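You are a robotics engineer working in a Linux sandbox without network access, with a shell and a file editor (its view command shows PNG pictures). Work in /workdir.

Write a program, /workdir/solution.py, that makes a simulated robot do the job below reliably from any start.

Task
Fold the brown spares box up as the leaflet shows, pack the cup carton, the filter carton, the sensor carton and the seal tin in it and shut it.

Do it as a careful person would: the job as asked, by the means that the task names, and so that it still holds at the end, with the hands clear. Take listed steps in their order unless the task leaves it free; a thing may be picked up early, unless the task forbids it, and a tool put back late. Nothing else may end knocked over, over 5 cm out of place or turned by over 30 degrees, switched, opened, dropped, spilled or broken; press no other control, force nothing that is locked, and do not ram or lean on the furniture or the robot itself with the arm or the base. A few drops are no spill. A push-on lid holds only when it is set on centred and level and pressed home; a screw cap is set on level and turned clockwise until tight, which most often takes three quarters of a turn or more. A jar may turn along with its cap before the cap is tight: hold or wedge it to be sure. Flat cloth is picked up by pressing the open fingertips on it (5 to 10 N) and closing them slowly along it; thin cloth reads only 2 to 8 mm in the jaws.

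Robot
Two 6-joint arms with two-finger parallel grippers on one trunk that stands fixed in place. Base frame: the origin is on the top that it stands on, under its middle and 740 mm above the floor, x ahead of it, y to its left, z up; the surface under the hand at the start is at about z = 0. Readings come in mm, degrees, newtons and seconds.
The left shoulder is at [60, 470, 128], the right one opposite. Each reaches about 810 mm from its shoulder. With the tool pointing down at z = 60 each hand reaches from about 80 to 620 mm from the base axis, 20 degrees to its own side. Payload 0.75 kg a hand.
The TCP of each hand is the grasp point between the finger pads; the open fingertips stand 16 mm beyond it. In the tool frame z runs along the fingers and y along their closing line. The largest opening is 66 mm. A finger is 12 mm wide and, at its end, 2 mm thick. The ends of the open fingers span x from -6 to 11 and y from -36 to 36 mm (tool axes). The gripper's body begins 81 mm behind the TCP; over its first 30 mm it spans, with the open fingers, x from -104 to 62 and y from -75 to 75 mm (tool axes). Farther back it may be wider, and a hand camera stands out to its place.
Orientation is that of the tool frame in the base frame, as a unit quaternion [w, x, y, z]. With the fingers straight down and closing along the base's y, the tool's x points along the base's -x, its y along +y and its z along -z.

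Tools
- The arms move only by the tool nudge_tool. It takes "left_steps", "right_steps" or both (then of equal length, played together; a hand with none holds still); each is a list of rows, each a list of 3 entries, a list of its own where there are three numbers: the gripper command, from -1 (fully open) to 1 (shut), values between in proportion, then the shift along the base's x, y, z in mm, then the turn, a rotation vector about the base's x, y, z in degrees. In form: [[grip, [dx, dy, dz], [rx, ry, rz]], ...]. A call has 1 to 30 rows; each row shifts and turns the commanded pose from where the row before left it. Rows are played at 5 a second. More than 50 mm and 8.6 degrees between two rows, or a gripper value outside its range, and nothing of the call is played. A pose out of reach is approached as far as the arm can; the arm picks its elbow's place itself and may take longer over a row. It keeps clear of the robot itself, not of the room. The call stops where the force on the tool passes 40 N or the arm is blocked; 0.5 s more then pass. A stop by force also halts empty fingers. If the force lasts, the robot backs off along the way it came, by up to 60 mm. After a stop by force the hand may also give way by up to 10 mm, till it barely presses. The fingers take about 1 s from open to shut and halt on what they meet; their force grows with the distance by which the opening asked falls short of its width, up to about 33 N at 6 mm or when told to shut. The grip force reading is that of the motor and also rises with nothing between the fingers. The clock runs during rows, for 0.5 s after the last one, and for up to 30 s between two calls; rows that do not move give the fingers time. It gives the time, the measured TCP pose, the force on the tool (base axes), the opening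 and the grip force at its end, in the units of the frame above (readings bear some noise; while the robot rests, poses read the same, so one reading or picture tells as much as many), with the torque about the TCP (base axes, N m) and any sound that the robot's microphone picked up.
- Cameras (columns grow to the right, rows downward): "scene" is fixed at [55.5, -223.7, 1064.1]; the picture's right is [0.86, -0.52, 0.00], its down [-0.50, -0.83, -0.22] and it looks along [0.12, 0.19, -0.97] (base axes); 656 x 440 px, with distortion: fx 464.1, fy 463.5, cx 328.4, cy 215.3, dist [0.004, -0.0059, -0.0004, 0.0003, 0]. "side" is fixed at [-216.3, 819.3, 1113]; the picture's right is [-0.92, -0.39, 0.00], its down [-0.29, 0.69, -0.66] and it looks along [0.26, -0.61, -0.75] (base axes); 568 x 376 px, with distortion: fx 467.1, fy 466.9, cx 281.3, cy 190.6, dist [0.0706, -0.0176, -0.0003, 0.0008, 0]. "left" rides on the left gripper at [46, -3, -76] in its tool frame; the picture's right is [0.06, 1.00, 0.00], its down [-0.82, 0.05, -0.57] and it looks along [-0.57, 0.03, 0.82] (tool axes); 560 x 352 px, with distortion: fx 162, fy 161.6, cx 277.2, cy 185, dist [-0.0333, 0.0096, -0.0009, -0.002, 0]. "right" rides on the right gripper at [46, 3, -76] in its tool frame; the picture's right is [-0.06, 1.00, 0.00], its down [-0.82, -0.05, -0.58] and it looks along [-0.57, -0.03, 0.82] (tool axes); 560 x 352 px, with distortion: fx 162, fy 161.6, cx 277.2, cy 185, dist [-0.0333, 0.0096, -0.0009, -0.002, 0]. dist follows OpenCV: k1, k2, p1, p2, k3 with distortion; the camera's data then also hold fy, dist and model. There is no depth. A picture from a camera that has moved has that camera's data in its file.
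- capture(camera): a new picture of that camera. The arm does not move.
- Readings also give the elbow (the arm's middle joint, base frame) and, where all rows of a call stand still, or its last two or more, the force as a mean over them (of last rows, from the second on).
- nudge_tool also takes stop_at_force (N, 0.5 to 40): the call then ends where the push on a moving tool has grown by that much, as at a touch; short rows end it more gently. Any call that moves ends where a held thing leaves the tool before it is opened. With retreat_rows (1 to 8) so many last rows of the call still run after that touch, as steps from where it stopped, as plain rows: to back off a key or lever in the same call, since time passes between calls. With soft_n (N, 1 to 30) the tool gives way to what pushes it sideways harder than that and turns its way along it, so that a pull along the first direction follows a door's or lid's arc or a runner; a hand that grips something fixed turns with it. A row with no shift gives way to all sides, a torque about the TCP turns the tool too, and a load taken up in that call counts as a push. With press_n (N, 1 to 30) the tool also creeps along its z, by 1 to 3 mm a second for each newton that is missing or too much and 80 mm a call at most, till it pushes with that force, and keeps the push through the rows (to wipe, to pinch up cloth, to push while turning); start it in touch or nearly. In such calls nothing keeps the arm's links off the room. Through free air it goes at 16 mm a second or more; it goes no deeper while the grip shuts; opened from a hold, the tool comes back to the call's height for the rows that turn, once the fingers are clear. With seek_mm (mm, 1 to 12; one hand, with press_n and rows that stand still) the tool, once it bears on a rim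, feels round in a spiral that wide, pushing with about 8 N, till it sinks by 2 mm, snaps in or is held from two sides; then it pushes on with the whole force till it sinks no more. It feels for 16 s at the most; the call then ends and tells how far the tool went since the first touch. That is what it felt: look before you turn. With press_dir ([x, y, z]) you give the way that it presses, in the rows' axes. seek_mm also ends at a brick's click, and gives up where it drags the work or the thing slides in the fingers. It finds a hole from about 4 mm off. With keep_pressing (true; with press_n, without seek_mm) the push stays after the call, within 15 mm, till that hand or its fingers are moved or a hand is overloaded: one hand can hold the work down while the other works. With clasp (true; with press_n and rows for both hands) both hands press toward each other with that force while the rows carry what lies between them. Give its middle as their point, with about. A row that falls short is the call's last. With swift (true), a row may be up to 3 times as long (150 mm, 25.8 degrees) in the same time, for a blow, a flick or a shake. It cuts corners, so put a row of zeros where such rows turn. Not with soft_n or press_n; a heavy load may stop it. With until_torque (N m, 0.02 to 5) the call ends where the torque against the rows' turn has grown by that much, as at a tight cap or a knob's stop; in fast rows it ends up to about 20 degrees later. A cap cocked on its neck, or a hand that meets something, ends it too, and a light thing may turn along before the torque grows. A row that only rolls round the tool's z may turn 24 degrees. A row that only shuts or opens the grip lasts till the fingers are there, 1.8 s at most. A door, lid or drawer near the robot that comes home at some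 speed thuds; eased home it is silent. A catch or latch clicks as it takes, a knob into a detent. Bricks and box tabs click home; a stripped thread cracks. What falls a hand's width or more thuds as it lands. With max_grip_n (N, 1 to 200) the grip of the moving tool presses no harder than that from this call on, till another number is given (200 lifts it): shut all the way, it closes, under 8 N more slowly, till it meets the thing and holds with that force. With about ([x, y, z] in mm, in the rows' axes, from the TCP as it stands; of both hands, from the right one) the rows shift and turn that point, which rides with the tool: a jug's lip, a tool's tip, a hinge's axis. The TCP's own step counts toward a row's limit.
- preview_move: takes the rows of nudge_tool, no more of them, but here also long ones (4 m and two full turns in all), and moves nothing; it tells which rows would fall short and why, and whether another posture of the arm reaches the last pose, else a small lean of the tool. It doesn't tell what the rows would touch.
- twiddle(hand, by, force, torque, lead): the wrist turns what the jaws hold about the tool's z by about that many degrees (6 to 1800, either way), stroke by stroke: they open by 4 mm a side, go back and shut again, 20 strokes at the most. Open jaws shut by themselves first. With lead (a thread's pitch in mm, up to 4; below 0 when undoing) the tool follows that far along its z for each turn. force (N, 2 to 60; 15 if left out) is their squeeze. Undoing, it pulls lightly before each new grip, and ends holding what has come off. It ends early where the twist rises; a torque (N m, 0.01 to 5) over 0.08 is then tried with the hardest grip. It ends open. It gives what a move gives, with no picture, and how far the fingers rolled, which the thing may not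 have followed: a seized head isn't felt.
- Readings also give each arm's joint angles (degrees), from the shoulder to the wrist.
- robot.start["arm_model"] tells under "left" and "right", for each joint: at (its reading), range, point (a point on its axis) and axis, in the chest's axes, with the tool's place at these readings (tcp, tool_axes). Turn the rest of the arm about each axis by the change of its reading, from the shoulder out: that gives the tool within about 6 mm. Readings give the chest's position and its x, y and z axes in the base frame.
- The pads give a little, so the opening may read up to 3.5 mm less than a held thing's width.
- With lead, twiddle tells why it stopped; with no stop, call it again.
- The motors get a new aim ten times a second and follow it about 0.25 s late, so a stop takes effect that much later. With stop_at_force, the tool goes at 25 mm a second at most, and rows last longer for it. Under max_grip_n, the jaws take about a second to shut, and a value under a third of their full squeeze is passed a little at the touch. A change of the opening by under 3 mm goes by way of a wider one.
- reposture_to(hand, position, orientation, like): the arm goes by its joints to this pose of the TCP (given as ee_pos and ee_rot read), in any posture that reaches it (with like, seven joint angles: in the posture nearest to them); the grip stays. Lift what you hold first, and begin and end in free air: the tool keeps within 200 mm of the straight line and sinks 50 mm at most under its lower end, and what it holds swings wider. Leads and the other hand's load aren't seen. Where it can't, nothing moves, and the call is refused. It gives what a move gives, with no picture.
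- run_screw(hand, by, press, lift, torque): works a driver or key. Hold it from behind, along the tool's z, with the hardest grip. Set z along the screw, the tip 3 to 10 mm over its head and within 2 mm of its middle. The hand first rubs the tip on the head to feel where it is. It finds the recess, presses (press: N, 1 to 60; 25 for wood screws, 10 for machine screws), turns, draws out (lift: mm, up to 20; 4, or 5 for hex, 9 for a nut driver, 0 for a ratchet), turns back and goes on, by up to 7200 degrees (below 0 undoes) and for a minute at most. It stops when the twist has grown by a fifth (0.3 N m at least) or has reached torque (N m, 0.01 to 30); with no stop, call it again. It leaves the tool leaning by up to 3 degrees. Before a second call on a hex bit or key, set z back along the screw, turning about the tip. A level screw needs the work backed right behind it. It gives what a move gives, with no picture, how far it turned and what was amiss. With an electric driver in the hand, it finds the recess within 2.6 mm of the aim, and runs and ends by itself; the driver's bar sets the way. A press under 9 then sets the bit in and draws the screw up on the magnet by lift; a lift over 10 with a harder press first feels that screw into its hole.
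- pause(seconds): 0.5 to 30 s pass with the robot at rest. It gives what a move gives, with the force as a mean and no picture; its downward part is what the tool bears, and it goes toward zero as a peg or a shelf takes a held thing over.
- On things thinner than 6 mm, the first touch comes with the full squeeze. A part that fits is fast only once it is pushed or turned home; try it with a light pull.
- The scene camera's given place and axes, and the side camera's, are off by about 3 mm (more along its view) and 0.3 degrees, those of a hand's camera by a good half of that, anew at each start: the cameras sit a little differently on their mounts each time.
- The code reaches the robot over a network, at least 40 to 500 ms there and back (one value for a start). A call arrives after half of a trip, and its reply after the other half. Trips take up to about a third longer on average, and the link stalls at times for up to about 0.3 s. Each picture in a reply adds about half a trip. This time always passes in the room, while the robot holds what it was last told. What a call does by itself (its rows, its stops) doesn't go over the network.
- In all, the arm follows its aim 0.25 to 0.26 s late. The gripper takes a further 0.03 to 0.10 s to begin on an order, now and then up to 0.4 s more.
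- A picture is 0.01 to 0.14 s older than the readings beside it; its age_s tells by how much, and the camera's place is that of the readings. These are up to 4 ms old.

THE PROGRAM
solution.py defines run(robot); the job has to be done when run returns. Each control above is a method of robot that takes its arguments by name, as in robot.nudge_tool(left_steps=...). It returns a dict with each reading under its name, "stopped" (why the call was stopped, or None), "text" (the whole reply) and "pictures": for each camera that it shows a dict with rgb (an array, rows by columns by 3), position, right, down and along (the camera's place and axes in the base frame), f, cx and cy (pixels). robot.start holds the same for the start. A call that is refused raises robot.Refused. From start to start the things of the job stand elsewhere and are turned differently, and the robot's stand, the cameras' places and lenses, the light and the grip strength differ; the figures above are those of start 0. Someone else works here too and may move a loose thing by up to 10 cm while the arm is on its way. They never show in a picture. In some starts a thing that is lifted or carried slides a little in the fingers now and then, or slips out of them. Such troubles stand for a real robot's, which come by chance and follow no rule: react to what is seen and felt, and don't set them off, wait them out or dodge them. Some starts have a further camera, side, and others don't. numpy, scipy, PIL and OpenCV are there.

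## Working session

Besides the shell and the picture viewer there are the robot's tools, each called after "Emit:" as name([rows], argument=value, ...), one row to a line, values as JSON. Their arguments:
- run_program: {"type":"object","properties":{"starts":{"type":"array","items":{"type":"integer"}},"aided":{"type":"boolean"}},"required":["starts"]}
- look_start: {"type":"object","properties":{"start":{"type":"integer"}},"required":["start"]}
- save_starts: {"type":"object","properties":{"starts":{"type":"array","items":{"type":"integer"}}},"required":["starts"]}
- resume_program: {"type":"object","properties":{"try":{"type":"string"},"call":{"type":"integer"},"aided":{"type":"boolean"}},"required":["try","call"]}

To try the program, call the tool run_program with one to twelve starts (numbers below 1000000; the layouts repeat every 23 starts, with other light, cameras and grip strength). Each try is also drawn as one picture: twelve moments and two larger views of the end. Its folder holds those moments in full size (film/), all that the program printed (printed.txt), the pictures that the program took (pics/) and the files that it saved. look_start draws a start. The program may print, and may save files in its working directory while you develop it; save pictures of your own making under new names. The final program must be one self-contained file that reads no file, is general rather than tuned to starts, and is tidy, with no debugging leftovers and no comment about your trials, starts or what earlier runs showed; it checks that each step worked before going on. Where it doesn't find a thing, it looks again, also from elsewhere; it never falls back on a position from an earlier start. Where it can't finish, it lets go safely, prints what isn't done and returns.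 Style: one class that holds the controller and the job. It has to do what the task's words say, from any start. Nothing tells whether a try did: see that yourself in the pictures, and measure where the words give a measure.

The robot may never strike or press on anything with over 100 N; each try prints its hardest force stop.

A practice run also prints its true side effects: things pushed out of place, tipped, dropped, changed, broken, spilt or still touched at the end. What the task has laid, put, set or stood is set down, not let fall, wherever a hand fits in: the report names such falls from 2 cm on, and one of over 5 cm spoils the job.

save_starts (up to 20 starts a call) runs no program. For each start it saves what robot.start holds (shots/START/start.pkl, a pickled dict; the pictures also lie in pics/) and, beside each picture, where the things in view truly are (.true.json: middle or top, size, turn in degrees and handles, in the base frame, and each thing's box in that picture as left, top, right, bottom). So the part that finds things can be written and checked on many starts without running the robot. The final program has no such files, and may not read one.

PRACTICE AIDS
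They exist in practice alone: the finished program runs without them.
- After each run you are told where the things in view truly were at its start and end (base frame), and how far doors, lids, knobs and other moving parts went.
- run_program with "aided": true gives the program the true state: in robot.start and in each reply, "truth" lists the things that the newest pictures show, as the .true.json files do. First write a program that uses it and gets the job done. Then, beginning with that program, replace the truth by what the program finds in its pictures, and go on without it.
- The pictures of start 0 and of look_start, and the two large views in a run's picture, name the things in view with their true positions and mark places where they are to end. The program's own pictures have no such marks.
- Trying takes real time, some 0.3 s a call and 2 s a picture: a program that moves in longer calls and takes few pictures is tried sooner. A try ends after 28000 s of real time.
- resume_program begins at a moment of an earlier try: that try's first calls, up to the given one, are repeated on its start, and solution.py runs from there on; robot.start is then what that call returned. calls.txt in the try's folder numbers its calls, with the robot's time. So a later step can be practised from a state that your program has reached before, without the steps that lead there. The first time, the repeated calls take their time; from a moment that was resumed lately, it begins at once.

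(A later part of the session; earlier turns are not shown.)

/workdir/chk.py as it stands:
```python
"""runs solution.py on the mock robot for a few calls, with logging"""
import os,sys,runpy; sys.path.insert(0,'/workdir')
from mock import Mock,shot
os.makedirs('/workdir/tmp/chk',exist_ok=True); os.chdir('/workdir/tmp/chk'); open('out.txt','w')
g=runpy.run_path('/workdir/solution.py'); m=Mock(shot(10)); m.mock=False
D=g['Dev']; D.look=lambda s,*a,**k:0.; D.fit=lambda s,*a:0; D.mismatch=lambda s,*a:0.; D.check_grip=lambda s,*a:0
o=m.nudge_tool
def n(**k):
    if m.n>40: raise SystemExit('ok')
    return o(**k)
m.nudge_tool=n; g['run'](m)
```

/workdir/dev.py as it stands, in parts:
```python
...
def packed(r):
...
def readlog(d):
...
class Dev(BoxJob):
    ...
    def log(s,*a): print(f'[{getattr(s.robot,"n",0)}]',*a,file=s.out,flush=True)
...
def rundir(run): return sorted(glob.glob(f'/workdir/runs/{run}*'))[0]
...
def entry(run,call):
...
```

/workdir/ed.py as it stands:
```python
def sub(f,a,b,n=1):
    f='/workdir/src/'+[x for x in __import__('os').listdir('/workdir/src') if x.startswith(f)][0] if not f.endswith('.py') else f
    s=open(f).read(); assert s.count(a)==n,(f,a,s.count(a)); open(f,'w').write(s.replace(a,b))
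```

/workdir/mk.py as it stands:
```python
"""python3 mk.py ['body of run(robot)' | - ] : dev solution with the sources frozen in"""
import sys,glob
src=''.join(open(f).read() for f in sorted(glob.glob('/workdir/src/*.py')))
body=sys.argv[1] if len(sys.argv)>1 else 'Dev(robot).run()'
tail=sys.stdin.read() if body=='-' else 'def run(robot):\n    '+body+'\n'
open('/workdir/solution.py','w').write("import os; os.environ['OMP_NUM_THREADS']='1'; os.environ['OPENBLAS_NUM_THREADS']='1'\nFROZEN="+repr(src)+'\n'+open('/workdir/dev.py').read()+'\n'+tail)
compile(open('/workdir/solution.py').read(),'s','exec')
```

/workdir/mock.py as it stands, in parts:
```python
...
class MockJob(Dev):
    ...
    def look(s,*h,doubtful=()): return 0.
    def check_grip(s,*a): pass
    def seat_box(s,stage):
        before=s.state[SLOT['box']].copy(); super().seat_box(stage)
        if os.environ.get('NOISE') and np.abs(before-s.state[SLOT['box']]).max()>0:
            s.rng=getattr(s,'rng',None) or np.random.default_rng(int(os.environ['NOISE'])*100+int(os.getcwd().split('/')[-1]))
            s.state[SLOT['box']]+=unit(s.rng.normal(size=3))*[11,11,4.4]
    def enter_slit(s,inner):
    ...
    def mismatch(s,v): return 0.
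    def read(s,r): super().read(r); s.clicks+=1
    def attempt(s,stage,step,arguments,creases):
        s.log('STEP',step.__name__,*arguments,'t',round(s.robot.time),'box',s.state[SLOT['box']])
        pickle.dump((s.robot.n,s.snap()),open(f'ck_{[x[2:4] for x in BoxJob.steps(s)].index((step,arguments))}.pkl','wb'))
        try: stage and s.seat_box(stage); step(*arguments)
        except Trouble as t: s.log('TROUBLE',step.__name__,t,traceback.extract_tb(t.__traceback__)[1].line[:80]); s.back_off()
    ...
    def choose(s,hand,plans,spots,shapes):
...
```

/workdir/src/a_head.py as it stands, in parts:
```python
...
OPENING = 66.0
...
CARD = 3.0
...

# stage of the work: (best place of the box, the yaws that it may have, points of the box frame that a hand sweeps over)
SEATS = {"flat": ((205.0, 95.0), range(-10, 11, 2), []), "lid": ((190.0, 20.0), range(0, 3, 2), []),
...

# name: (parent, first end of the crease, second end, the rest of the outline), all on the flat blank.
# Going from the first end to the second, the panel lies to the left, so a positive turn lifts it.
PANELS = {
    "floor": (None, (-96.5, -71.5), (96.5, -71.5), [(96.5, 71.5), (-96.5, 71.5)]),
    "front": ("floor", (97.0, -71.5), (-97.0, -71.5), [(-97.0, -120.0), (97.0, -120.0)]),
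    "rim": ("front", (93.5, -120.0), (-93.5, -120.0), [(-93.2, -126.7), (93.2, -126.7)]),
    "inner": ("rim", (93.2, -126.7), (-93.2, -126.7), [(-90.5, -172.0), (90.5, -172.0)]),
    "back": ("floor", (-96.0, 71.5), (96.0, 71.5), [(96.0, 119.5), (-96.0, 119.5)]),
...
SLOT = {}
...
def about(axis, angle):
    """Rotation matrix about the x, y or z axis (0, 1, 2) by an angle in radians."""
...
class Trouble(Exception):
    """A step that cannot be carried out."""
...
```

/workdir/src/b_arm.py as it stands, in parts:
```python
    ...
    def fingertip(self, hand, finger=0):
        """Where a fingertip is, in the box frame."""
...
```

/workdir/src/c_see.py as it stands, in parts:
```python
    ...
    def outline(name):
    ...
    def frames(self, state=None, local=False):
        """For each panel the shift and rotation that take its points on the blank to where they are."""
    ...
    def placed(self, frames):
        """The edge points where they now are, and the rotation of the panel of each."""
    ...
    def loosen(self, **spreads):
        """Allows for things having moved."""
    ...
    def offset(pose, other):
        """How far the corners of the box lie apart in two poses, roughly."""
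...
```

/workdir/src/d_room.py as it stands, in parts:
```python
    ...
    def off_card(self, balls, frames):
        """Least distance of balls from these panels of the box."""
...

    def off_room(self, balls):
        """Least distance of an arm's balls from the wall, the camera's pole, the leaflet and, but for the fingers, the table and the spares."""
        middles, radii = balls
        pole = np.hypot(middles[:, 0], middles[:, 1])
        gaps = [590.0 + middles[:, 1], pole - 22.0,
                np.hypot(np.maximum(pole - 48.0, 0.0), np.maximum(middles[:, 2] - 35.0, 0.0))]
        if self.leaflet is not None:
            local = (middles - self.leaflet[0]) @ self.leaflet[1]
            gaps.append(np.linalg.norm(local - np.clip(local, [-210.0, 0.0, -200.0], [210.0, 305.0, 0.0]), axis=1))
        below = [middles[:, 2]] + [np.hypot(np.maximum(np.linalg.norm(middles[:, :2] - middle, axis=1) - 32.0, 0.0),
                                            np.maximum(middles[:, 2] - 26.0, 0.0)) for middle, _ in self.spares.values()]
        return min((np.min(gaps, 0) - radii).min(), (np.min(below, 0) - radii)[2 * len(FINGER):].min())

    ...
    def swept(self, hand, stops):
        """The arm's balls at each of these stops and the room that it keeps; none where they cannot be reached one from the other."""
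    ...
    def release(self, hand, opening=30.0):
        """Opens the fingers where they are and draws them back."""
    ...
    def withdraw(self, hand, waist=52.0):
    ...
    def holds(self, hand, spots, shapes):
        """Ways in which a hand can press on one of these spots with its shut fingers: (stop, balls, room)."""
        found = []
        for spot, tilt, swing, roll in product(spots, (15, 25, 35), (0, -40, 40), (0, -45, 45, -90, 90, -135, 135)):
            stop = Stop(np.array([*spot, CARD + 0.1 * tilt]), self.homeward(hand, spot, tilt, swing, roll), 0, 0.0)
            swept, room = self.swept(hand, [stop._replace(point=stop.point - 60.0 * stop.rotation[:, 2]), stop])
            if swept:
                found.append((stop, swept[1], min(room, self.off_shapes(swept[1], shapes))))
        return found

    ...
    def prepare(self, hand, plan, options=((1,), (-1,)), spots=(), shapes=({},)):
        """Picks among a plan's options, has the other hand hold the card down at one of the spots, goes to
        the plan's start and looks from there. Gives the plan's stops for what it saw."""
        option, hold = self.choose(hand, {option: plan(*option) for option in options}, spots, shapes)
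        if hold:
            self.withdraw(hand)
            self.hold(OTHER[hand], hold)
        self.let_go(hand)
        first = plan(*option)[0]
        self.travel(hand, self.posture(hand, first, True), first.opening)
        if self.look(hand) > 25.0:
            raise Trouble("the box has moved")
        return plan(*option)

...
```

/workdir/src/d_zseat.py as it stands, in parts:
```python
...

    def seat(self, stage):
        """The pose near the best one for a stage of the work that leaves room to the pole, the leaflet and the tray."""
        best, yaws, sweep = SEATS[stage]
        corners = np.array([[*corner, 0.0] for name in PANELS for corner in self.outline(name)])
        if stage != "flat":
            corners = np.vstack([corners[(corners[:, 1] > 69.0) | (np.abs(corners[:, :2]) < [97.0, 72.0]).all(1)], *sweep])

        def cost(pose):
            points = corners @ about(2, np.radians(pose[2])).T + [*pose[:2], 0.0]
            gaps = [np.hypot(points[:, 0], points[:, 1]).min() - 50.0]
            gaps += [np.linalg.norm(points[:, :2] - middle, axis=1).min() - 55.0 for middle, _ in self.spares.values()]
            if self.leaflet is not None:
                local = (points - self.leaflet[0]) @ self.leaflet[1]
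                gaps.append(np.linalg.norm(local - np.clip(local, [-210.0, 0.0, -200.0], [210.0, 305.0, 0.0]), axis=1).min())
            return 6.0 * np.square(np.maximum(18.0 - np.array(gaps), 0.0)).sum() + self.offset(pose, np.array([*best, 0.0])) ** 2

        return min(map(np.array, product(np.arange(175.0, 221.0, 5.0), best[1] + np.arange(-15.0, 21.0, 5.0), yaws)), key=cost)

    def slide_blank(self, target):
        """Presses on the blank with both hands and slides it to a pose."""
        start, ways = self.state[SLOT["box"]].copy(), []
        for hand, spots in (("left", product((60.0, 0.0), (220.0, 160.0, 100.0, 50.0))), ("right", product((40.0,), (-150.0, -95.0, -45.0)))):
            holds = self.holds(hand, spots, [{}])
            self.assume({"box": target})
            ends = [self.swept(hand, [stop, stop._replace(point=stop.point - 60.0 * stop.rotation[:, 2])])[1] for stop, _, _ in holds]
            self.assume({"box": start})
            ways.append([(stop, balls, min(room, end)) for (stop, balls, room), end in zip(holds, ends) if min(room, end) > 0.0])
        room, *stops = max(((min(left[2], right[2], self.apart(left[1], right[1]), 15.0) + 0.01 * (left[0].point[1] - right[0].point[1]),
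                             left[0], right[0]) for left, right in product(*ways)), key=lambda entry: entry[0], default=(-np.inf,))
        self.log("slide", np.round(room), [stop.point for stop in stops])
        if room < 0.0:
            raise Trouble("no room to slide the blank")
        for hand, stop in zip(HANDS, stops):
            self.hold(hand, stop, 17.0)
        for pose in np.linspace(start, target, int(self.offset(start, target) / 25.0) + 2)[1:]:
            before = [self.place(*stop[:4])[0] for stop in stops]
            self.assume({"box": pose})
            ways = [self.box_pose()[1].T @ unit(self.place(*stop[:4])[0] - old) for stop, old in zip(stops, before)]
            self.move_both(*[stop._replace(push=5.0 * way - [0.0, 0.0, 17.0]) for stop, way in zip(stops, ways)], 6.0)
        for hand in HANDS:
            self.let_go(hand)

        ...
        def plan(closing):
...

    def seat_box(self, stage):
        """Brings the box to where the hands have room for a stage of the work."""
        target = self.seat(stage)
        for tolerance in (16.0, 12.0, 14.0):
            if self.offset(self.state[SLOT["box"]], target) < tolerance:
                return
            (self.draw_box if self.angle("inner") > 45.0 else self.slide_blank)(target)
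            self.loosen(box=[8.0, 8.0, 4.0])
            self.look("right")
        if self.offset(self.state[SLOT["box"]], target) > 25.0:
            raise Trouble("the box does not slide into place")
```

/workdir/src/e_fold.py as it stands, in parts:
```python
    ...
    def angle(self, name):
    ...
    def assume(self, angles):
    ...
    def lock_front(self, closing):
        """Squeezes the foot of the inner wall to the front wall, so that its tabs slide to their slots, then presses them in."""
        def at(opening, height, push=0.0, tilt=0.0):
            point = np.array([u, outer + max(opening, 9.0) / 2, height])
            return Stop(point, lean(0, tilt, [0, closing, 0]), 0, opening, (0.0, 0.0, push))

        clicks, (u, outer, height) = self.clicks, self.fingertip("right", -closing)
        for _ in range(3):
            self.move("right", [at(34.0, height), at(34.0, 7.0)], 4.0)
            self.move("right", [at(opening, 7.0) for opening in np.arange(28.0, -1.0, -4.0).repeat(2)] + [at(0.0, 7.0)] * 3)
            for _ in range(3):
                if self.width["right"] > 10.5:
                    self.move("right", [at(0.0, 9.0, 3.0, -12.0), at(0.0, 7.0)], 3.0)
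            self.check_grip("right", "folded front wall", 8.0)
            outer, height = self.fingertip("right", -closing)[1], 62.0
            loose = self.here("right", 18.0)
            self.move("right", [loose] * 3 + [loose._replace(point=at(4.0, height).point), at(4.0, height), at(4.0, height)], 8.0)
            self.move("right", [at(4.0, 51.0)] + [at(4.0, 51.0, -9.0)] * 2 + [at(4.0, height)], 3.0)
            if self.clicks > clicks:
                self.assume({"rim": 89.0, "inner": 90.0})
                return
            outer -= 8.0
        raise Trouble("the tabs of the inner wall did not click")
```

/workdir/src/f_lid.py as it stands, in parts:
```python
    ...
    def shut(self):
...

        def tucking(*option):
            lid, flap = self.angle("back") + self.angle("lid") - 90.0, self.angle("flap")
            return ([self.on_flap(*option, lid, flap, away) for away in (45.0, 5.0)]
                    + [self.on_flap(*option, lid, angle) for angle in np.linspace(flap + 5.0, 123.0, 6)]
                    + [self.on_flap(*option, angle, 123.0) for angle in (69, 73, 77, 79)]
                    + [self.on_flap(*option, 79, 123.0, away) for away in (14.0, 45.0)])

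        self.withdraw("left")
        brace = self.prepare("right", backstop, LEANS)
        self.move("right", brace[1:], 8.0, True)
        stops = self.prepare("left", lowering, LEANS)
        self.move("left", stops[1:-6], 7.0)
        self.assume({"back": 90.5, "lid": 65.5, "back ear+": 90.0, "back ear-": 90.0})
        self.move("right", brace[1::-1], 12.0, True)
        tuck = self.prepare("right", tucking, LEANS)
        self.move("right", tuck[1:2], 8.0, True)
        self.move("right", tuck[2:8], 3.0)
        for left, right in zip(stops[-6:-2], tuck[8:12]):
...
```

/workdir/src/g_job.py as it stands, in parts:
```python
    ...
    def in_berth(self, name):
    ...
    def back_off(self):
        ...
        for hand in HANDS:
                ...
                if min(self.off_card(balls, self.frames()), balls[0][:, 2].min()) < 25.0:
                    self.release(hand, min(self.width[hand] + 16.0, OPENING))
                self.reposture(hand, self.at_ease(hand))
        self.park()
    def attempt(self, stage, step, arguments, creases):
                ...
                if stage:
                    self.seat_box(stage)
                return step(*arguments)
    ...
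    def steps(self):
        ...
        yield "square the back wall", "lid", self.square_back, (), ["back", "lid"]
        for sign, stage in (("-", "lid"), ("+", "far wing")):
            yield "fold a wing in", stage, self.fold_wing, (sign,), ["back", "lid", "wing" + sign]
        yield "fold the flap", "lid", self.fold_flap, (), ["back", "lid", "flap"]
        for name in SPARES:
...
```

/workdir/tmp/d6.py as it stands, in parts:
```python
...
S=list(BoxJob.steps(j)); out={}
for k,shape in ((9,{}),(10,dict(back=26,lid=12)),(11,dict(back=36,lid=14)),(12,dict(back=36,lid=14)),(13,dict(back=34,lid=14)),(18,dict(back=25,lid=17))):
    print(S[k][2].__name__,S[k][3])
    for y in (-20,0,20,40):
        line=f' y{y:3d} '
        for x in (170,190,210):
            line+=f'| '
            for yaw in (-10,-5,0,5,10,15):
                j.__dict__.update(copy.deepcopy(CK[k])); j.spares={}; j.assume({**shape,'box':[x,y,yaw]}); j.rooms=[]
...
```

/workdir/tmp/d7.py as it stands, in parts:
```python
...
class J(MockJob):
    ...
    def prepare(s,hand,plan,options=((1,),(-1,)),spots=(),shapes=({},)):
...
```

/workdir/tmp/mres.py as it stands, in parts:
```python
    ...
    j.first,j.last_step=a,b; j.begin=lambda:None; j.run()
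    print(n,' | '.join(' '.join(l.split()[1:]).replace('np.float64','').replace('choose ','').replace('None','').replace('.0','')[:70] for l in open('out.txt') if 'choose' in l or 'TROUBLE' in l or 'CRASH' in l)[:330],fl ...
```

```bash
cd /workdir; python3 - <<'E'
from ed import sub
sub('f_','[at(now, 50.0, 65.0), at(now, 50.0)','[at(now, 50.0, 48.0), at(now, 50.0)')
sub('f_','[at(now, 16.0, 55.0), at(now, 16.0)]','[at(now, 16.0, 48.0), at(now, 16.0)]')
sub('f_','at(100, 14.0, 55.0)]','at(100, 14.0, 46.0)]')
sub('f_','for away in (65.0, 10.0)]','for away in (50.0, 10.0)]')
E
sed -i 's/for y in (-20,0,20,40)/for y in (-25,-10,5,20)/; s/for x in (170,190,210)/for x in (180,195,210)/; s/for yaw in (-10,-5,0,5,10,15)/for yaw in (-8,-4,0,4,8,12)/; s/((9,{}),(10/((10/; s/(12,dict(back=36,lid=14)),//' tmp/d6.py; python3 tmp/d6.py
```

```text
square_back ()
 y-25 |  32  32  32  29  29  28 |  32  32  32  32  29  28 |  32  32  32  32  29  29 
 y-10 |  32  32  32  32  29   x |  32  32  32  32  29  28 |  32  32  32  32  29  29 
 y  5 |  32  32  32   x   x   x |  32  32  32  32   x   x |  32  32  32  32  32   x 
 y 20 |  32  32  32   x   x   x |  32  32  32   x   x   x |  32  32  32  32   x   x 
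fold_wing ('-',)
 y-25 |   x  35  23  10  -2 -14 |   x  38  25  11  -3 -16 |   x  32  29  15   1 -13 
 y-10 |   x  21  38  25  13   0 |   x   x  39  26  12  -1 |   x   x  43  29  15   1 
 y  5 |   x   x  44  31  19   9 |   x   x  21  41  27  14 |   x   x  21  44  30  15 
 y 20 |   x   x   x  30  18   8 |   x   x   x  43  31  21 |   x   x   x  45  44  30 
fold_flap ()
 y-25 |  77  74  70  68  65  52 |  92  89  85  83  78  61 |  93  93  93  93  90  69 
 y-10 |  80  76  73  70  67  56 |  93  91  88  84  82  65 |  93  93  93  93  93  75 
 y  5 |  84  80  77  37  70  61 |  93  93  91  88  84  74 |  93  93  93  93  93  82 
 y 20 |  90  86  56  47  39  91 |  93  93  66  58  50  80 |  93  93  93  69  62  54 
shut ()
 y-25 |  22  32  32  30  30  28 |  31  32  32  30  30  28 |  32  32  32  32  30  30 
 y-10 |  30  32  32  30  30  28 |  32  32  32  32  30  28 |  32  32  32  32  30  30 
 y  5 |  32  32  32  30   x   x |  32  32  32  32  30   x |  32  32  32  32  30  30 
 y 20 |  32  32  32   x   x   x |  32  32  32  32   x   x |  32  32  32  32   x   x 
```

```bash
cd /workdir; python3 show.py 041_start0 226 240 | cut -c1-190; python3 - <<'E'
from dev import *
import re
for run in ('041_start0','034_start10','041_start5'):
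    for c,e in enumerate(readlog(rundir(run))):
        m=re.search(r'.*(heard|sound).*',e[2].get('text',''))
        if m: print(run,c,m[0][:120],e[4][1:3])
E
```

```text
226 fold_front13 r [48.1 -52.1 27.5] err[-2 -1 -2] F[-5 -16 6] w47.9 box[206 99 2 0] rim=98 fe+=90 s-=90 fe-=93
227 fold_front13 r [48. -60.4 17.9] err[-2 -4 -7] F[-7 -13 5] w45.0 box[206 99 2 0] inner=38 fe-=91
228 fold_front13 r [49.4 -64.6 13.8] err[-1 -5 -6] F[-8 -15 2] w35.9 box[206 99 2 0] inner=55
229 fold_front13 r [49.8 -63. 14.2] err[0 -1 -3] F[-8 -11 0] w28.0 box[206 99 2 0] inner=59 fe-=90
230 fold_front15.release3 l [96.3 14.6 24.3] err[1 -1 2] F[0 -1 -6] w30.8 box[206 92 3 0] front=89 rim=96
231 fold_front15.release4 l [96.9 43. 70.4] err[1 0 0] F[8 -11 -4] w30.8 box[206 92 3 0]
232 fold_front16.withdraw2.travel35 l [74.3 104.1 278.4] err[1 1 -2] F[0 1 -7] w30.8 box[206 92 3 0] be-=81
233 fold_front17.lock_front8 r [51.6 -62.5 8.6] err[0 1 2] F[-2 -8 5] w32.2 box[207 94 2 0] inner=56
234 fold_front17.lock_front9 r [52. -76.4 6.5] err[0 0 -1] F[3 9 -4] w8.1 box[208 92 2 0] rim=72 inner=109
235 fold_front17.lock_front16 r [52.7 -77. 62.9] err[1 -1 1] F[2 5 -5] w3.1 box[208 91 2 0] rim=77 inner=102
236 fold_front17.lock_front17 r [52.5 -76.8 61.4] err[1 -1 -1] F[0 0 -7] w3.1 box[208 90 2 0] rim=81 inner=98 CLICK
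237 fold_front18 r [52. -102.3 85.7] err[0 0 -1] F[6 14 -2] w65.9 box[208 90 2 0]
239 fold_front20.look3.capture2.wait1 box[208 90 2 0]
041_start0 236 heard: click, click [('lock_front', 17), ('move', 4)]
034_start10 243 heard: click, click [('lock_front', 10), ('move', 4)]
```

```bash
cd /workdir; python3 - <<'E'
from ed import sub
s=open('src/a_head.py').read()
a=s.index('# stage of the work'); b=s.index('# name: (parent')
s=s[:a]+'''# stage of the work: (best pose of the box, the yaws that it may have, points of the box frame that a hand sweeps over)
SEATS = {"flat": ((205.0, 95.0, 0.0), range(-4, 11, 2), []), "lid": ((195.0, -5.0, 5.0), range(3, 8), []),
         "far wing": ((195.0, -5.0, 5.0), range(5, 30, 2), [(355.0, 190.0, 200.0)])}

'''+s[b:]
open('src/a_head.py','w').write(s)
sub('d_zseat','self.offset(pose, np.array([*best, 0.0]))','self.offset(pose, np.array(best))')
sub('d_zseat','''    def seat_box(self, stage):
        """Brings the box to where the hands have room for a stage of the work."""
        target = self.seat(stage)
        for tolerance in (16.0, 12.0, 14.0):
            if self.offset(self.state[SLOT["box"]], target) < tolerance:
                return
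            (self.draw_box if self.angle("inner") > 45.0 else self.slide_blank)(target)
''','''    def seat_box(self, stage, tolerance):
        """Brings the box to where the hands have room for a stage of the work."""
        target = self.seat(stage)
        for limit in (tolerance, min(tolerance, 11.0), 14.0):
            if self.offset(self.state[SLOT["box"]], target) < limit:
                return
            (self.draw_box if self.clicks else self.slide_blank)(target)
''')
sub('g_','self.seat_box(stage)','self.seat_box(stage, 17.0 if left == 3 else 10.0)')
sub('g_','self.release(hand, min(self.width[hand] + 16.0, OPENING))','self.release(hand, min(self.width[hand] + 16.0, OPENING) if self.clicks else OPENING)')
sub('e_','clicks, (u, outer, height) = self.clicks, self.fingertip("right", -closing)','u, outer, height = self.fingertip("right", -closing)')
sub('e_','if self.clicks > clicks:','if self.clicks:')
sub('e_','self.assume({"rim": 89.0, "inner": 90.0})','self.assume({"rim": 82.0, "inner": 97.0})')
sub('e_','''        self.withdraw("left")
        stops = self.prepare("right", self.front_plan)
''','''        if self.clicks:
            return
        self.withdraw("left")
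        stops = self.prepare("right", self.front_plan)
''')
sub('d_room','''        found = []
        for spot, tilt, swing, roll in''','''        found, flat = [], {name: frame for name, frame in self.frames(local=True).items() if frame[1][2, 2] > 0.99}
        spots = [spot for spot in spots if self.off_card((np.array([[*spot, CARD]]), np.zeros(1)), flat) < 3.0]
        for spot, tilt, swing, roll in''')
s=open('mock.py').read()
s=s.replace("def read(s,r): super().read(r); s.clicks+=1","def lock_front(s,c): s.clicks=2; super().lock_front(c)")
s=s.replace("def seat_box(s,stage):","def seat_box(s,stage,tol=17.):").replace("super().seat_box(stage)","super().seat_box(stage,tol)")
open('mock.py','w').write(s)
E
(python3 mock.py 0 & python3 mock.py 1; wait); grep "TROUBLE\|CRASH\|STEP" tmp/mock/1/out.txt | cut -c1-100 | tail -12;  grep "TROUBLE\|CRASH" tmp/mock/0/out.txt; python3 mk.py; python3 chk.py
```

```text
0 calls 312 time 813 cpu 39
1 calls 318 time 827 cpu 41
[145] STEP fold_front t 357 box [195.  85.  10.]
[173] STEP raise_back t 419 box [195.  85.  10.]
[195] STEP square_back t 475 box [195.  -5.   6.]
[204] STEP fold_wing - t 507 box [195.  -5.   6.]
[204] TROUBLE fold_wing the left hand has no room for its work self.twist("left", name, self.prepare
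[212] STEP fold_wing + t 528 box [195.  -5.   6.]
[235] STEP fold_flap t 597 box [190.  15.  19.]
[254] STEP pack cup carton t 645 box [195.  -5.   6.]
[268] STEP pack filter carton t 679 box [195.  -5.   6.]
[280] STEP pack sensor carton t 707 box [195.  -5.   6.]
[292] STEP pack seal tin t 736 box [195.  -5.   6.]
[303] STEP shut t 762 box [195.  -5.   6.]
[199] TROUBLE fold_wing the left hand has no room for its work self.twist("left", name, self.prepare("left", twisting, list(product((1, -1), (2
ok
```

```bash
cd /workdir; grep -B8 "TROUBLE" tmp/mock/0/out.txt | cut -c1-200 | sed 's/np.float64//g'
```

```text
[199] STEP fold_wing - t 500 box [195.  -5.   5.]
[199] choose left -8.0 (1, 28) [-30.   0.]
[199] plan (1, 28) room [112, 86, 86, 64, 29, -8, 27, 66, 90, 122, 73, 28, 28, 26] why (20, [13.0, 45.0, 262.0], (32.0)) card 40 apart 30
[199] plan (1, 36) room [106, 80, 80, 53, 17, -26, 21, 56, 87, 123, 66, 22, 22, 18] why (20, [10.0, 26.0, 248.0], (32.0)) card 38 apart 21
[199] plan (1, 45) room [100, 73, 73, 41, 7, -43, 21, 47, 85, 125, 60, 22, 22, 20] why (20, [9.0, 7.0, 229.0], (32.0)) card 35 apart 18
[199] plan (-1, 28) unreachable [ 66. -17. 104. -50.  56. 152.] [121.  -3. 132.  28.  78. 196.]
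[199] plan (-1, 36) unreachable [ 64. -10.  96. -53.  65. 159.] [125.   2. 130.  30.  87. 193.]
[199] plan (-1, 45) unreachable [ 62.  -2.  86. -56.  73. 164.] [128.   9. 127.  32.  98. 191.]
[199] TROUBLE fold_wing the left hand has no room for its work self.twist("left", name, self.prepare("left", twisting, list(product((1, -1), (2
```

```bash
cd /workdir; python3 - <<'E'
from ed import sub
s=open('src/a_head.py').read()
a=s.index('# stage of the work'); b=s.index('# name: (parent')
s=s[:a]+'''# stage of the work: (best pose of the box, the yaws that it may have)
SEATS = {"flat": ((205.0, 95.0, 0.0), range(-4, 11, 2)), "lid": ((195.0, 0.0, 3.0), range(1, 6))}

'''+s[b:]
open('src/a_head.py','w').write(s)
s=open('src/d_zseat.py').read()
a=s.index('    def seat(self'); b=s.index('    def slide_blank')
s=s[:a]+'''    def gaps(self, corners, pose):
        """How far these corners of the box would stay, at a pose, from the pole, the tray and the leaflet."""
        points = corners @ about(2, np.radians(pose[2])).T + [*pose[:2], 0.0]
        gaps = [np.hypot(points[:, 0], points[:, 1]).min() - 50.0]
        gaps += [np.linalg.norm(points[:, :2] - middle, axis=1).min() - 55.0
                 for name, (middle, _) in self.spares.items() if not self.in_berth(name)]
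        return np.array(gaps + [self.off_leaflet(points).min()])

    def seat(self, stage):
        """The pose near the best one for a stage of the work that leaves room to the things around."""
        best, yaws = SEATS[stage]
        corners = np.array([[*corner, 0.0] for name in PANELS for corner in self.outline(name)])
        if self.clicks:
            corners = corners[(corners[:, 1] > 69.0) | (np.abs(corners[:, :2]) < [97.0, 72.0]).all(1)]

        def cost(pose):
            return 6.0 * np.square(np.maximum(18.0 - self.gaps(corners, pose), 0.0)).sum() + self.offset(pose, np.array(best)) ** 2

        return min(map(np.array, product(np.arange(175.0, 221.0, 5.0), best[1] + np.arange(-15.0, 21.0, 5.0), yaws)), key=cost)

    def make_room(self, hand, plans):
        """Where all of these plans are cramped, brings the box to the nearest pose that gives one of them room."""
        start, best = self.state[SLOT["box"]].copy(), (0.0, None)
        corners = self.placed(self.frames(local=True))[0]

        def room(pose):
            self.assume({"box": pose})
            return max(self.swept(hand, plan)[1] for plan in plans)

        if room(start) > 4.0:
            return
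        shifts = product(range(-24, 25, 12), range(-30, 31, 15), range(-15, 26, 5))
        for pose in sorted((start + shift for shift in shifts), key=lambda pose: self.offset(pose, start)):
            if best[0] < 16.0 and pose[0] < 222.0 and self.gaps(corners, pose).min() > 6.0 and room(pose - [0, 0, 2.5]) > best[0]:
                best = max(best, (min(room(pose - [0, 0, 2.5]), room(pose + [0, 0, 2.5])), pose), key=lambda entry: entry[0])
        self.assume({"box": start})
        self.log("make_room", start, best)
        if best[1] is not None:
            self.bring_box(best[1], 6.0)

'''+s[b:]
a=s.index('    def seat_box')
s=s[:a]+'''    def bring_box(self, target, tolerance):
        """Brings the box to a pose, unless it is as near to it as the tolerance."""
        for limit in (tolerance, min(tolerance + 4.0, 11.0), 14.0):
            if self.offset(self.state[SLOT["box"]], target) < limit:
                return
            (self.draw_box if self.clicks else self.slide_blank)(target)
            self.loosen(box=[8.0, 8.0, 4.0])
            self.look("right")
        if self.offset(self.state[SLOT["box"]], target) > 25.0:
            raise Trouble("the box does not slide into place")
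'''
open('src/d_zseat.py','w').write(s)
sub('g_','self.seat_box(stage, 17.0 if left == 3 else 10.0)','self.bring_box(self.seat(stage), 17.0 if left == 3 else 10.0)')
sub('g_','''        for sign, stage in (("-", "lid"), ("+", "far wing")):
            yield "fold a wing in", stage, self.fold_wing, (sign,), ["back", "lid", "wing" + sign]
        yield "fold the flap", "lid",''','''        for sign in "-+":
            yield "fold a wing in", None, self.fold_wing, (sign,), ["back", "lid", "wing" + sign]
        yield "fold the flap", "lid",''')
sub('d_room','''    def off_room(self, balls):''','''    def off_leaflet(self, points):
        """How far each of these points is from the leaflet."""
        if self.leaflet is None:
            return np.full(len(points), np.inf)
        local = (points - self.leaflet[0]) @ self.leaflet[1]
        return np.linalg.norm(local - np.clip(local, [-210.0, 0.0, -200.0], [210.0, 305.0, 0.0]), axis=1)

    def off_room(self, balls):''')
sub('d_room','''        gaps = [590.0 + middles[:, 1], pole - 22.0,
                np.hypot(np.maximum(pole - 48.0, 0.0), np.maximum(middles[:, 2] - 35.0, 0.0))]
        if self.leaflet is not None:
            local = (middles - self.leaflet[0]) @ self.leaflet[1]
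            gaps.append(np.linalg.norm(local - np.clip(local, [-210.0, 0.0, -200.0], [210.0, 305.0, 0.0]), axis=1))
''','''        gaps = [590.0 + middles[:, 1], pole - 22.0, self.off_leaflet(middles),
                np.hypot(np.maximum(pole - 48.0, 0.0), np.maximum(middles[:, 2] - 35.0, 0.0))]
''')
sub('d_room','''        option, hold = self.choose(hand, {option: plan(*option) for option in options}, spots, shapes)
''','''        if spots:
            self.make_room(hand, [plan(*option) for option in options])
        option, hold = self.choose(hand, {option: plan(*option) for option in options}, spots, shapes)
''')
s=open('mock.py').read()
s=s.replace("def seat_box(s,stage,tol=17.):","def bring_box(s,target,tol=17.):").replace("super().seat_box(stage,tol)","super().bring_box(target,tol)").replace("stage and s.seat_box(stage)","stage and s.bring_box(s.seat(stage))")
s=s.replace("*[11,11,4.4]","*np.array([10,10,4])*min(1,tol/17)")
open('mock.py','w').write(s)
E
(python3 mock.py 0 & python3 mock.py 1; wait); grep "TROUBLE\|CRASH\|STEP\|make_room" tmp/mock/1/out.txt | cut -c1-100 | tail -12;  grep "TROUBLE\|CRASH\|make_room" tmp/mock/0/out.txt; python3 mk.py; python3 chk.py
```

```text
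0 calls 332 time 889 cpu 41
1 calls 362 time 949 cpu 54
[219] STEP square_back t 527 box [190.   0.   5.]
[227] STEP fold_wing - t 555 box [190.   0.   5.]
[227] make_room [190.   0.   5.] (np.float64(19.222792120582866), array([190.,  15.,   0.]))
[229] CARD right {'rim': (1, [-28, -26, -40]), 'inner': (0, [-28, -26, -40])} [('fold_wing', 27), ('
[254] STEP fold_wing + t 641 box [190.  15.   0.]
[254] make_room [190.  15.   0.] (np.float64(16.92026091780911), array([166.,  15.,  20.]))
[279] STEP fold_flap t 719 box [166.  15.  20.]
[298] STEP pack cup carton t 767 box [190.   0.   5.]
[312] STEP pack filter carton t 802 box [190.   0.   5.]
[324] STEP pack sensor carton t 829 box [190.   0.   5.]
[336] STEP pack seal tin t 858 box [190.   0.   5.]
[347] STEP shut t 884 box [190.   0.   5.]
[199] make_room [195.   0.   3.] (np.float64(16.236474363625703), array([207.,   0.,  -2.]))
[200] CARD right {'rim': (0, [-28, -26, -40]), 'inner': (0, [-28, -26, -40])} [('fold_wing', 27), ('prepare', 4), ('make_room', 18)]
[225] make_room [207.   0.  -2.] (np.float64(17.96330153329162), array([183.,   0.,   8.]))
ok
```

```bash
cd /workdir; python3 - <<'E'
from ed import sub
sub('d_zseat','''        gaps += [np.linalg.norm(points[:, :2] - middle, axis=1).min() - 55.0
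                 for name, (middle, _) in self.spares.items() if not self.in_berth(name)]
''','''        gaps += [np.linalg.norm(points[:, :2] - middle, axis=1).min() - 55.0
                 for name, (middle, _) in self.spares.items() if name not in self.packed and not self.in_berth(name)]
''')
sub('a_','        self.spares = {}\n','        self.spares, self.packed = {}, set()\n')
sub('g_','''            if self.in_berth(name):
                return
''','''            if self.in_berth(name):
                self.packed.add(name)
                return
''')
sub('g_','''            raise Trouble(f"the {name} does not lie in its place")
''','''            raise Trouble(f"the {name} does not lie in its place")
        self.packed.add(name)
''')
E
python3 mock.py 7; python3 mk.py; python3 chk.py
```

```text
7 calls 320 time 874 cpu 41
ok
```

Emit:
run_program(starts=[0,5,20,7], aided=true)

```text
start 0: the program ran to its end; ended at 1327 s after 557 calls; force stops 0; side effects: none; picture: runs/042_start0/film.png
truly, at the start (base frame, mm): brown spares box middle [159.0, 139.0, 2.0], turned 18.0 degrees; cup carton middle [87.0, -313.0, 15.0], turned 79.0 degrees; brown spares box inside top [158.0, 140.0, 3.0], turned 18.0 degrees; filter carton middle [108.0, -228.0, 14.0], turned 70.0 degrees; sensor carton middle [169.0, -335.0, 14.0], turned 72.0 degrees; seal tin middle [192.0, -251.0, 14.0], turned 75.0 degrees; brown spares box right front ear middle [303.0, 82.0, 2.0], turned to -0.0 degrees (shut 90.0, open 0.0); brown spares box inner wall middle [204.0, -4.0, 2.0], turned to 0.0 degrees (shut 90.0, open 0.0); brown spares box wall top middle [196.0, 21.0, 2.0], turned to -0.0 degrees (shut 90.0, open 0.0); brown spares box front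 wall middle [188.0, 47.0, 2.0], turned to -0.0 degrees (shut 90.0, open 0.0); leaflet middle [486.0, 77.0, 133.0], turned -90.0 degrees; brown spares box right side middle [274.0, 175.0, 2.0], turned to 0.0 degrees (shut 90.0, open 0.0); brown spares box left front ear middle [73.0, 10.0, 2.0], turned to -0.0 degrees (shut 90.0, open 0.0); brown spares box left side middle [44.0, 102.0, 2.0], turned to 0.0 degrees (shut 90.0, open 0.0); brown spares box right back ear middle [245.0, 266.0, 2.0], turned to 0.0 degrees (shut 90.0, open 0.0); brown spares box back wall middle [130.0, 230.0, 2.0], turned to -0.0 degrees (shut 90.0, open 0.0)
truly, at the end (base frame, mm): brown spares box middle [191.0, -5.0, 2.0], turned 4.0 degrees; brown spares box inside top [191.0, -3.0, 3.0], turned 4.0 degrees; leaflet middle [486.0, 77.0, 133.0], turned -90.0 degrees; spares tray middle [136.0, -283.0, 6.0], turned 75.0 degrees; brown spares box wall top middle [196.0, -74.0, 50.0], turned to 80.6 degrees (shut 90.0, open 0.0); brown spares box front wall middle [196.0, -77.0, 26.0], turned to 89.5 degrees (shut 90.0, open 0.0); brown spares box back wall middle [185.0, 66.0, 26.0], turned to 89.9 degrees (shut 90.0, open 0.0); brown spares box inner wall middle [196.0, -70.0, 27.0], turned to 98.4 degrees (shut 90.0, open 0.0); brown spares box lid flap middle [196.0, -66.0, 24.0], turned to 87.8 degrees (shut 90.0, open 0.0)
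truly, parts that move: brown spares box right front ear turns from 90 (shut) to 0 (open) degrees: -0 at the start, -14.6 to 137.4 on the way, 89.6 at the end; brown spares box inner wall turns from 90 (shut) to 0 (open) degrees: 0 at the start, 0 to 109.9 on the way, 98.4 at the end; brown spares box wall top turns from 90 (shut) to 0 (open) degrees: -0 at the start, -0.1 to 98.7 on the way, 80.6 at the end; brown spares box front wall turns from 90 (shut) to 0 (open) degrees: -0 at the start, -0 to 90.7 on the way, 89.5 at the end; brown spares box right side turns from 90 (shut) to 0 (open) degrees: 0 at the start, 0 to 141.5 on the way, 90.5 at the end; brown spares box left front ear turns from 90 (shut) to 0 (open) degrees: -0 at the start, -24.6 to 137.4 on the way, 89.6 at the end; brown spares box left side turns from 90 (shut) to 0 (open) degrees: 0 at the start, 0 to 145 on the way, 89.4 at the end; brown spares box right back ear turns from 90 (shut) to 0 (open) degrees: 0 at the start, -14.6 to 137.6 on the way, 89.6 at the end

start 5: the program ran to its end; ended at 1423 s after 613 calls; force stops 0; side effects: none; picture: runs/042_start5/film.png
truly, at the start (base frame, mm): brown spares box middle [174.0, -128.0, 2.0], turned 160.0 degrees; cup carton middle [253.0, 334.0, 15.0], turned -86.0 degrees; brown spares box inside top [173.0, -130.0, 3.0], turned 160.0 degrees; filter carton middle [254.0, 247.0, 14.0], turned -95.0 degrees; sensor carton middle [168.0, 334.0, 14.0], turned -93.0 degrees; seal tin middle [167.0, 247.0, 14.0], turned -90.0 degrees; brown spares box left lid wing middle [213.0, -343.0, 2.0], turned to 0.0 degrees (shut 90.0, open 0.0); brown spares box left back ear middle [255.0, -259.0, 2.0], turned to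 0.0 degrees (shut 90.0, open 0.0); spares tray middle [210.0, 291.0, 6.0], turned -90.0 degrees; brown spares box left side middle [287.0, -169.0, 2.0], turned to 0.0 degrees (shut 90.0, open 0.0); brown spares box lid flap middle [81.0, -384.0, 2.0], turned to 0.0 degrees (shut 90.0, open 0.0); brown spares box lid middle [110.0, -303.0, 2.0], turned to 0.0 degrees (shut 90.0, open 0.0); brown spares box back wall middle [141.0, -218.0, 2.0], turned to -0.0 degrees (shut 90.0, open 0.0); brown spares box left front ear middle [320.0, -77.0, 2.0], turned to -0.0 degrees (shut 90.0, open 0.0)
truly, at the end (base frame, mm): brown spares box middle [200.0, 3.0, 2.0], turned -180.0 degrees; brown spares box inside top [200.0, 1.0, 3.0], turned -180.0 degrees; spares tray middle [210.0, 291.0, 6.0], turned -90.0 degrees; brown spares box wall top middle [199.0, 71.0, 50.0], turned to 80.4 degrees (shut 90.0, open 0.0); brown spares box front wall middle [199.0, 75.0, 26.0], turned to 89.5 degrees (shut 90.0, open 0.0); brown spares box inner wall middle [199.0, 67.0, 27.0], turned to 98.6 degrees (shut 90.0, open 0.0); brown spares box lid flap middle [199.0, 63.0, 30.0], turned to 86.9 degrees (shut 90.0, open 0.0); brown spares box back wall middle [200.0, -70.0, 26.0], turned to 87.4 degrees (shut 90.0, open 0.0); brown spares box left side middle [297.0, 3.0, 26.0], turned to 89.6 degrees (shut 90.0, open 0.0)
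truly, parts that move: brown spares box left lid wing turns from 90 (shut) to 0 (open) degrees: 0 at the start, 0 to 166.8 on the way, 97.6 at the end; brown spares box left back ear turns from 90 (shut) to 0 (open) degrees: 0 at the start, -19 to 137.6 on the way, 89.4 at the end; brown spares box left side turns from 90 (shut) to 0 (open) degrees: 0 at the start, 0 to 142.9 on the way, 89.6 at the end; brown spares box lid flap turns from 90 (shut) to 0 (open) degrees: 0 at the start, -24.2 to 116.1 on the way, 86.9 at the end; brown spares box lid turns from 90 (shut) to 0 (open) degrees: 0 at the start, -0.2 to 92.7 on the way, 92.7 at the end; brown spares box back wall turns from 90 (shut) to 0 (open) degrees: -0 at the start, -2.7 to 90.5 on the way, 87.4 at the end; brown spares box left front ear turns from 90 (shut) to 0 (open) degrees: -0 at the start, -19 to 136.8 on the way, 89.6 at the end; brown spares box right back ear turns from 90 (shut) to 0 (open) degrees: 0 at the start, -24 to 138.2 on the way, 89.5 at the end

start 20: the program ran to its end; ended at 517 s after 244 calls; force stops 1, the hardest at 40 N; side effects: none; picture: runs/042_start20/film.png
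truly, at the start (base frame, mm): brown spares box middle [135.0, 146.0, 2.0], turned -3.0 degrees; cup carton middle [259.0, -284.0, 15.0], turned -176.0 degrees; brown spares box inside top [135.0, 148.0, 3.0], turned -3.0 degrees; filter carton middle [172.0, -286.0, 14.0], turned 175.0 degrees; sensor carton middle [258.0, -199.0, 14.0], turned 177.0 degrees; seal tin middle [171.0, -199.0, 14.0], turned -180.0 degrees; brown spares box right front ear middle [250.0, 43.0, 2.0], turned to -0.0 degrees (shut 90.0, open 0.0); brown spares box right side middle [255.0, 141.0, 2.0], turned to 0.0 degrees (shut 90.0, open 0.0); brown spares box inner wall middle [128.0, -3.0, 2.0], turned to 0.0 degrees (shut 90.0, open 0.0); brown spares box wall top middle [129.0, 23.0, 2.0], turned to -0.0 degrees (shut 90.0, open 0.0); brown spares box front wall middle [130.0, 51.0, 2.0], turned to -0.0 degrees (shut 90.0, open 0.0); leaflet middle [494.0, 149.0, 133.0], turned -99.0 degrees; spares tray middle [216.0, -241.0, 6.0], turned -180.0 degrees; brown spares box right back ear middle [260.0, 236.0, 2.0], turned to 0.0 degrees (shut 90.0, open 0.0); brown spares box left front ear middle [10.0, 55.0, 2.0], turned to -0.0 degrees (shut 90.0, open 0.0); brown spares box back wall middle [139.0, 242.0, 2.0], turned to -0.0 degrees (shut 90.0, open 0.0)
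truly, at the end (base frame, mm): brown spares box middle [224.0, 104.0, 2.0], turned 1.0 degrees; cup carton middle [259.0, -284.0, 15.0], turned -176.0 degrees; brown spares box inside top [224.0, 106.0, 3.0], turned 1.0 degrees; filter carton middle [172.0, -286.0, 14.0], turned 175.0 degrees; sensor carton middle [258.0, -199.0, 14.0], turned 177.0 degrees; seal tin middle [171.0, -199.0, 14.0], turned -180.0 degrees; brown spares box right lid wing middle [331.0, 295.0, 2.0], turned to 0.4 degrees (shut 90.0, open 0.0); leaflet middle [494.0, 149.0, 133.0], turned -99.0 degrees; brown spares box right back ear middle [296.0, 181.0, 28.0], turned to 74.3 degrees (shut 90.0, open 0.0); brown spares box lid flap middle [220.0, 377.0, 2.0], turned to 0.2 degrees (shut 90.0, open 0.0); brown spares box lid middle [221.0, 291.0, 2.0], turned to 0.0 degrees (shut 90.0, open 0.0); spares tray middle [216.0, -241.0, 6.0], turned -180.0 degrees; brown spares box back wall middle [223.0, 200.0, 2.0], turned to -0.0 degrees (shut 90.0, open 0.0); brown spares box right side middle [323.0, 106.0, 26.0], turned to 84.5 degrees (shut 90.0, open 0.0); brown spares box left back ear middle [150.0, 176.0, 28.0], turned to 80.4 degrees (shut 90.0, open 0.0); brown spares box left lid wing middle [111.0, 292.0, 2.0], turned to 0.6 degrees (shut 90.0, open 0.0)
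truly, parts that move: brown spares box right front ear turns from 90 (shut) to 0 (open) degrees: -0 at the start, -16.9 to 138.2 on the way, 98.8 at the end; brown spares box right side turns from 90 (shut) to 0 (open) degrees: 0 at the start, 0 to 142.1 on the way, 84.5 at the end; brown spares box inner wall turns from 90 (shut) to 0 (open) degrees: 0 at the start, 0 to 71.8 on the way, 52.3 at the end; brown spares box wall top turns from 90 (shut) to 0 (open) degrees: -0 at the start, -0.1 to 98.3 on the way, 64.9 at the end; brown spares box front wall turns from 90 (shut) to 0 (open) degrees: -0 at the start, -0 to 90.8 on the way, 74.7 at the end; brown spares box right back ear turns from 90 (shut) to 0 (open) degrees: 0 at the start, -16.8 to 137.9 on the way, 74.3 at the end; brown spares box left front ear turns from 90 (shut) to 0 (open) degrees: -0 at the start, -13.2 to 135.9 on the way, 93.6 at the end; brown spares box back wall turns from 90 (shut) to 0 (open) degrees: -0 at the start, -0.7 to 2.2 on the way, -0 at the end
Stopped, because no room to slide the blank. Not done: fold and lock the front wall; raise the back wall; square the back wall; fold a wing in; fold a wing in; fold the flap; pack the cup carton; pack the filter carton; pack the sensor carton; pack the seal tin; shut the lid.

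start 7: the program ran to its end; ended at 608 s after 303 calls; force stops 1, the hardest at 40 N; side effects: sb box flap is still touched; picture: runs/042_start7/film.png
truly, at the start (base frame, mm): brown spares box middle [187.0, -119.0, 2.0], turned -151.0 degrees; cup carton middle [55.0, 317.0, 15.0], turned -24.0 degrees; brown spares box inside top [187.0, -121.0, 3.0], turned -151.0 degrees; filter carton middle [133.0, 277.0, 14.0], turned -33.0 degrees; sensor carton middle [15.0, 242.0, 14.0], turned -31.0 degrees; seal tin middle [91.0, 200.0, 14.0], turned -28.0 degrees; brown spares box left front ear middle [245.0, 24.0, 2.0], turned to -0.0 degrees (shut 90.0, open 0.0); brown spares box left side middle [292.0, -61.0, 2.0], turned to 0.0 degrees (shut 90.0, open 0.0); brown spares box front wall middle [140.0, -35.0, 2.0], turned to -0.0 degrees (shut 90.0, open 0.0); brown spares box left back ear middle [338.0, -144.0, 2.0], turned to 0.0 degrees (shut 90.0, open 0.0); brown spares box wall top middle [127.0, -11.0, 2.0], turned to -0.0 degrees (shut 90.0, open 0.0); brown spares box inner wall middle [114.0, 12.0, 2.0], turned to -0.0 degrees (shut 90.0, open 0.0); brown spares box back wall middle [233.0, -203.0, 2.0], turned to -0.0 degrees (shut 90.0, open 0.0); brown spares box left lid wing middle [374.0, -232.0, 2.0], turned to 0.0 degrees (shut 90.0, open 0.0); brown spares box right front ear middle [34.0, -92.0, 2.0], turned to -0.0 degrees (shut 90.0, open 0.0); brown spares box right side middle [81.0, -178.0, 2.0], turned to 0.0 degrees (shut 90.0, open 0.0)
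truly, at the end (base frame, mm): brown spares box middle [373.0, -168.0, 80.0], turned 133.0 degrees; cup carton middle [55.0, 317.0, 15.0], turned -24.0 degrees; brown spares box inside top [374.0, -169.0, 82.0], turned 133.0 degrees; filter carton middle [133.0, 277.0, 14.0], turned -33.0 degrees; sensor carton middle [15.0, 242.0, 14.0], turned -31.0 degrees; seal tin middle [91.0, 200.0, 14.0], turned -28.0 degrees; brown spares box lid flap middle [356.0, -312.0, 297.0], turned to 3.1 degrees (shut 90.0, open 0.0); brown spares box lid middle [344.0, -277.0, 219.0], turned to 33.9 degrees (shut 90.0, open 0.0); brown spares box left lid wing middle [413.0, -353.0, 178.0], turned to 0.3 degrees (shut 90.0, open 0.0); brown spares box right lid wing middle [277.0, -204.0, 266.0], turned to 0.3 degrees (shut 90.0, open 0.0); brown spares box back wall middle [344.0, -233.0, 144.0], turned to -1.5 degrees (shut 90.0, open 0.0); brown spares box left back ear middle [411.0, -262.0, 119.0], turned to 68.9 degrees (shut 90.0, open 0.0); brown spares box right back ear middle [325.0, -163.0, 172.0], turned to 79.5 degrees (shut 90.0, open 0.0); brown spares box left side middle [451.0, -226.0, 57.0], turned to 90.6 degrees (shut 90.0, open 0.0); brown spares box right side middle [331.0, -96.0, 134.0], turned to 88.7 degrees (shut 90.0, open 0.0); brown spares box wall top middle [429.0, -108.0, 65.0], turned to 80.7 degrees (shut 90.0, open 0.0)
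truly, parts that move: brown spares box left front ear turns from 90 (shut) to 0 (open) degrees: -0 at the start, -19 to 138.6 on the way, 89.6 at the end; brown spares box left side turns from 90 (shut) to 0 (open) degrees: 0 at the start, 0 to 142.9 on the way, 90.6 at the end; brown spares box front wall turns from 90 (shut) to 0 (open) degrees: -0 at the start, -0.1 to 90.8 on the way, 89.5 at the end; brown spares box left back ear turns from 90 (shut) to 0 (open) degrees: 0 at the start, -18.9 to 137.4 on the way, 68.9 at the end; brown spares box wall top turns from 90 (shut) to 0 (open) degrees: -0 at the start, -0.1 to 98.6 on the way, 80.7 at the end; brown spares box inner wall turns from 90 (shut) to 0 (open) degrees: -0 at the start, -0 to 108.8 on the way, 98.4 at the end; brown spares box back wall turns from 90 (shut) to 0 (open) degrees: -0 at the start, -1.9 to 11.7 on the way, -1.5 at the end; brown spares box left lid wing turns from 90 (shut) to 0 (open) degrees: 0 at the start, 0 to 0.5 on the way, 0.3 at the end
Stopped, because the left hand has no room for its work. Not done: raise the back wall; square the back wall; fold a wing in; fold a wing in; fold the flap; pack the cup carton; pack the filter carton; pack the sensor carton; pack the seal tin; shut the lid.
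```

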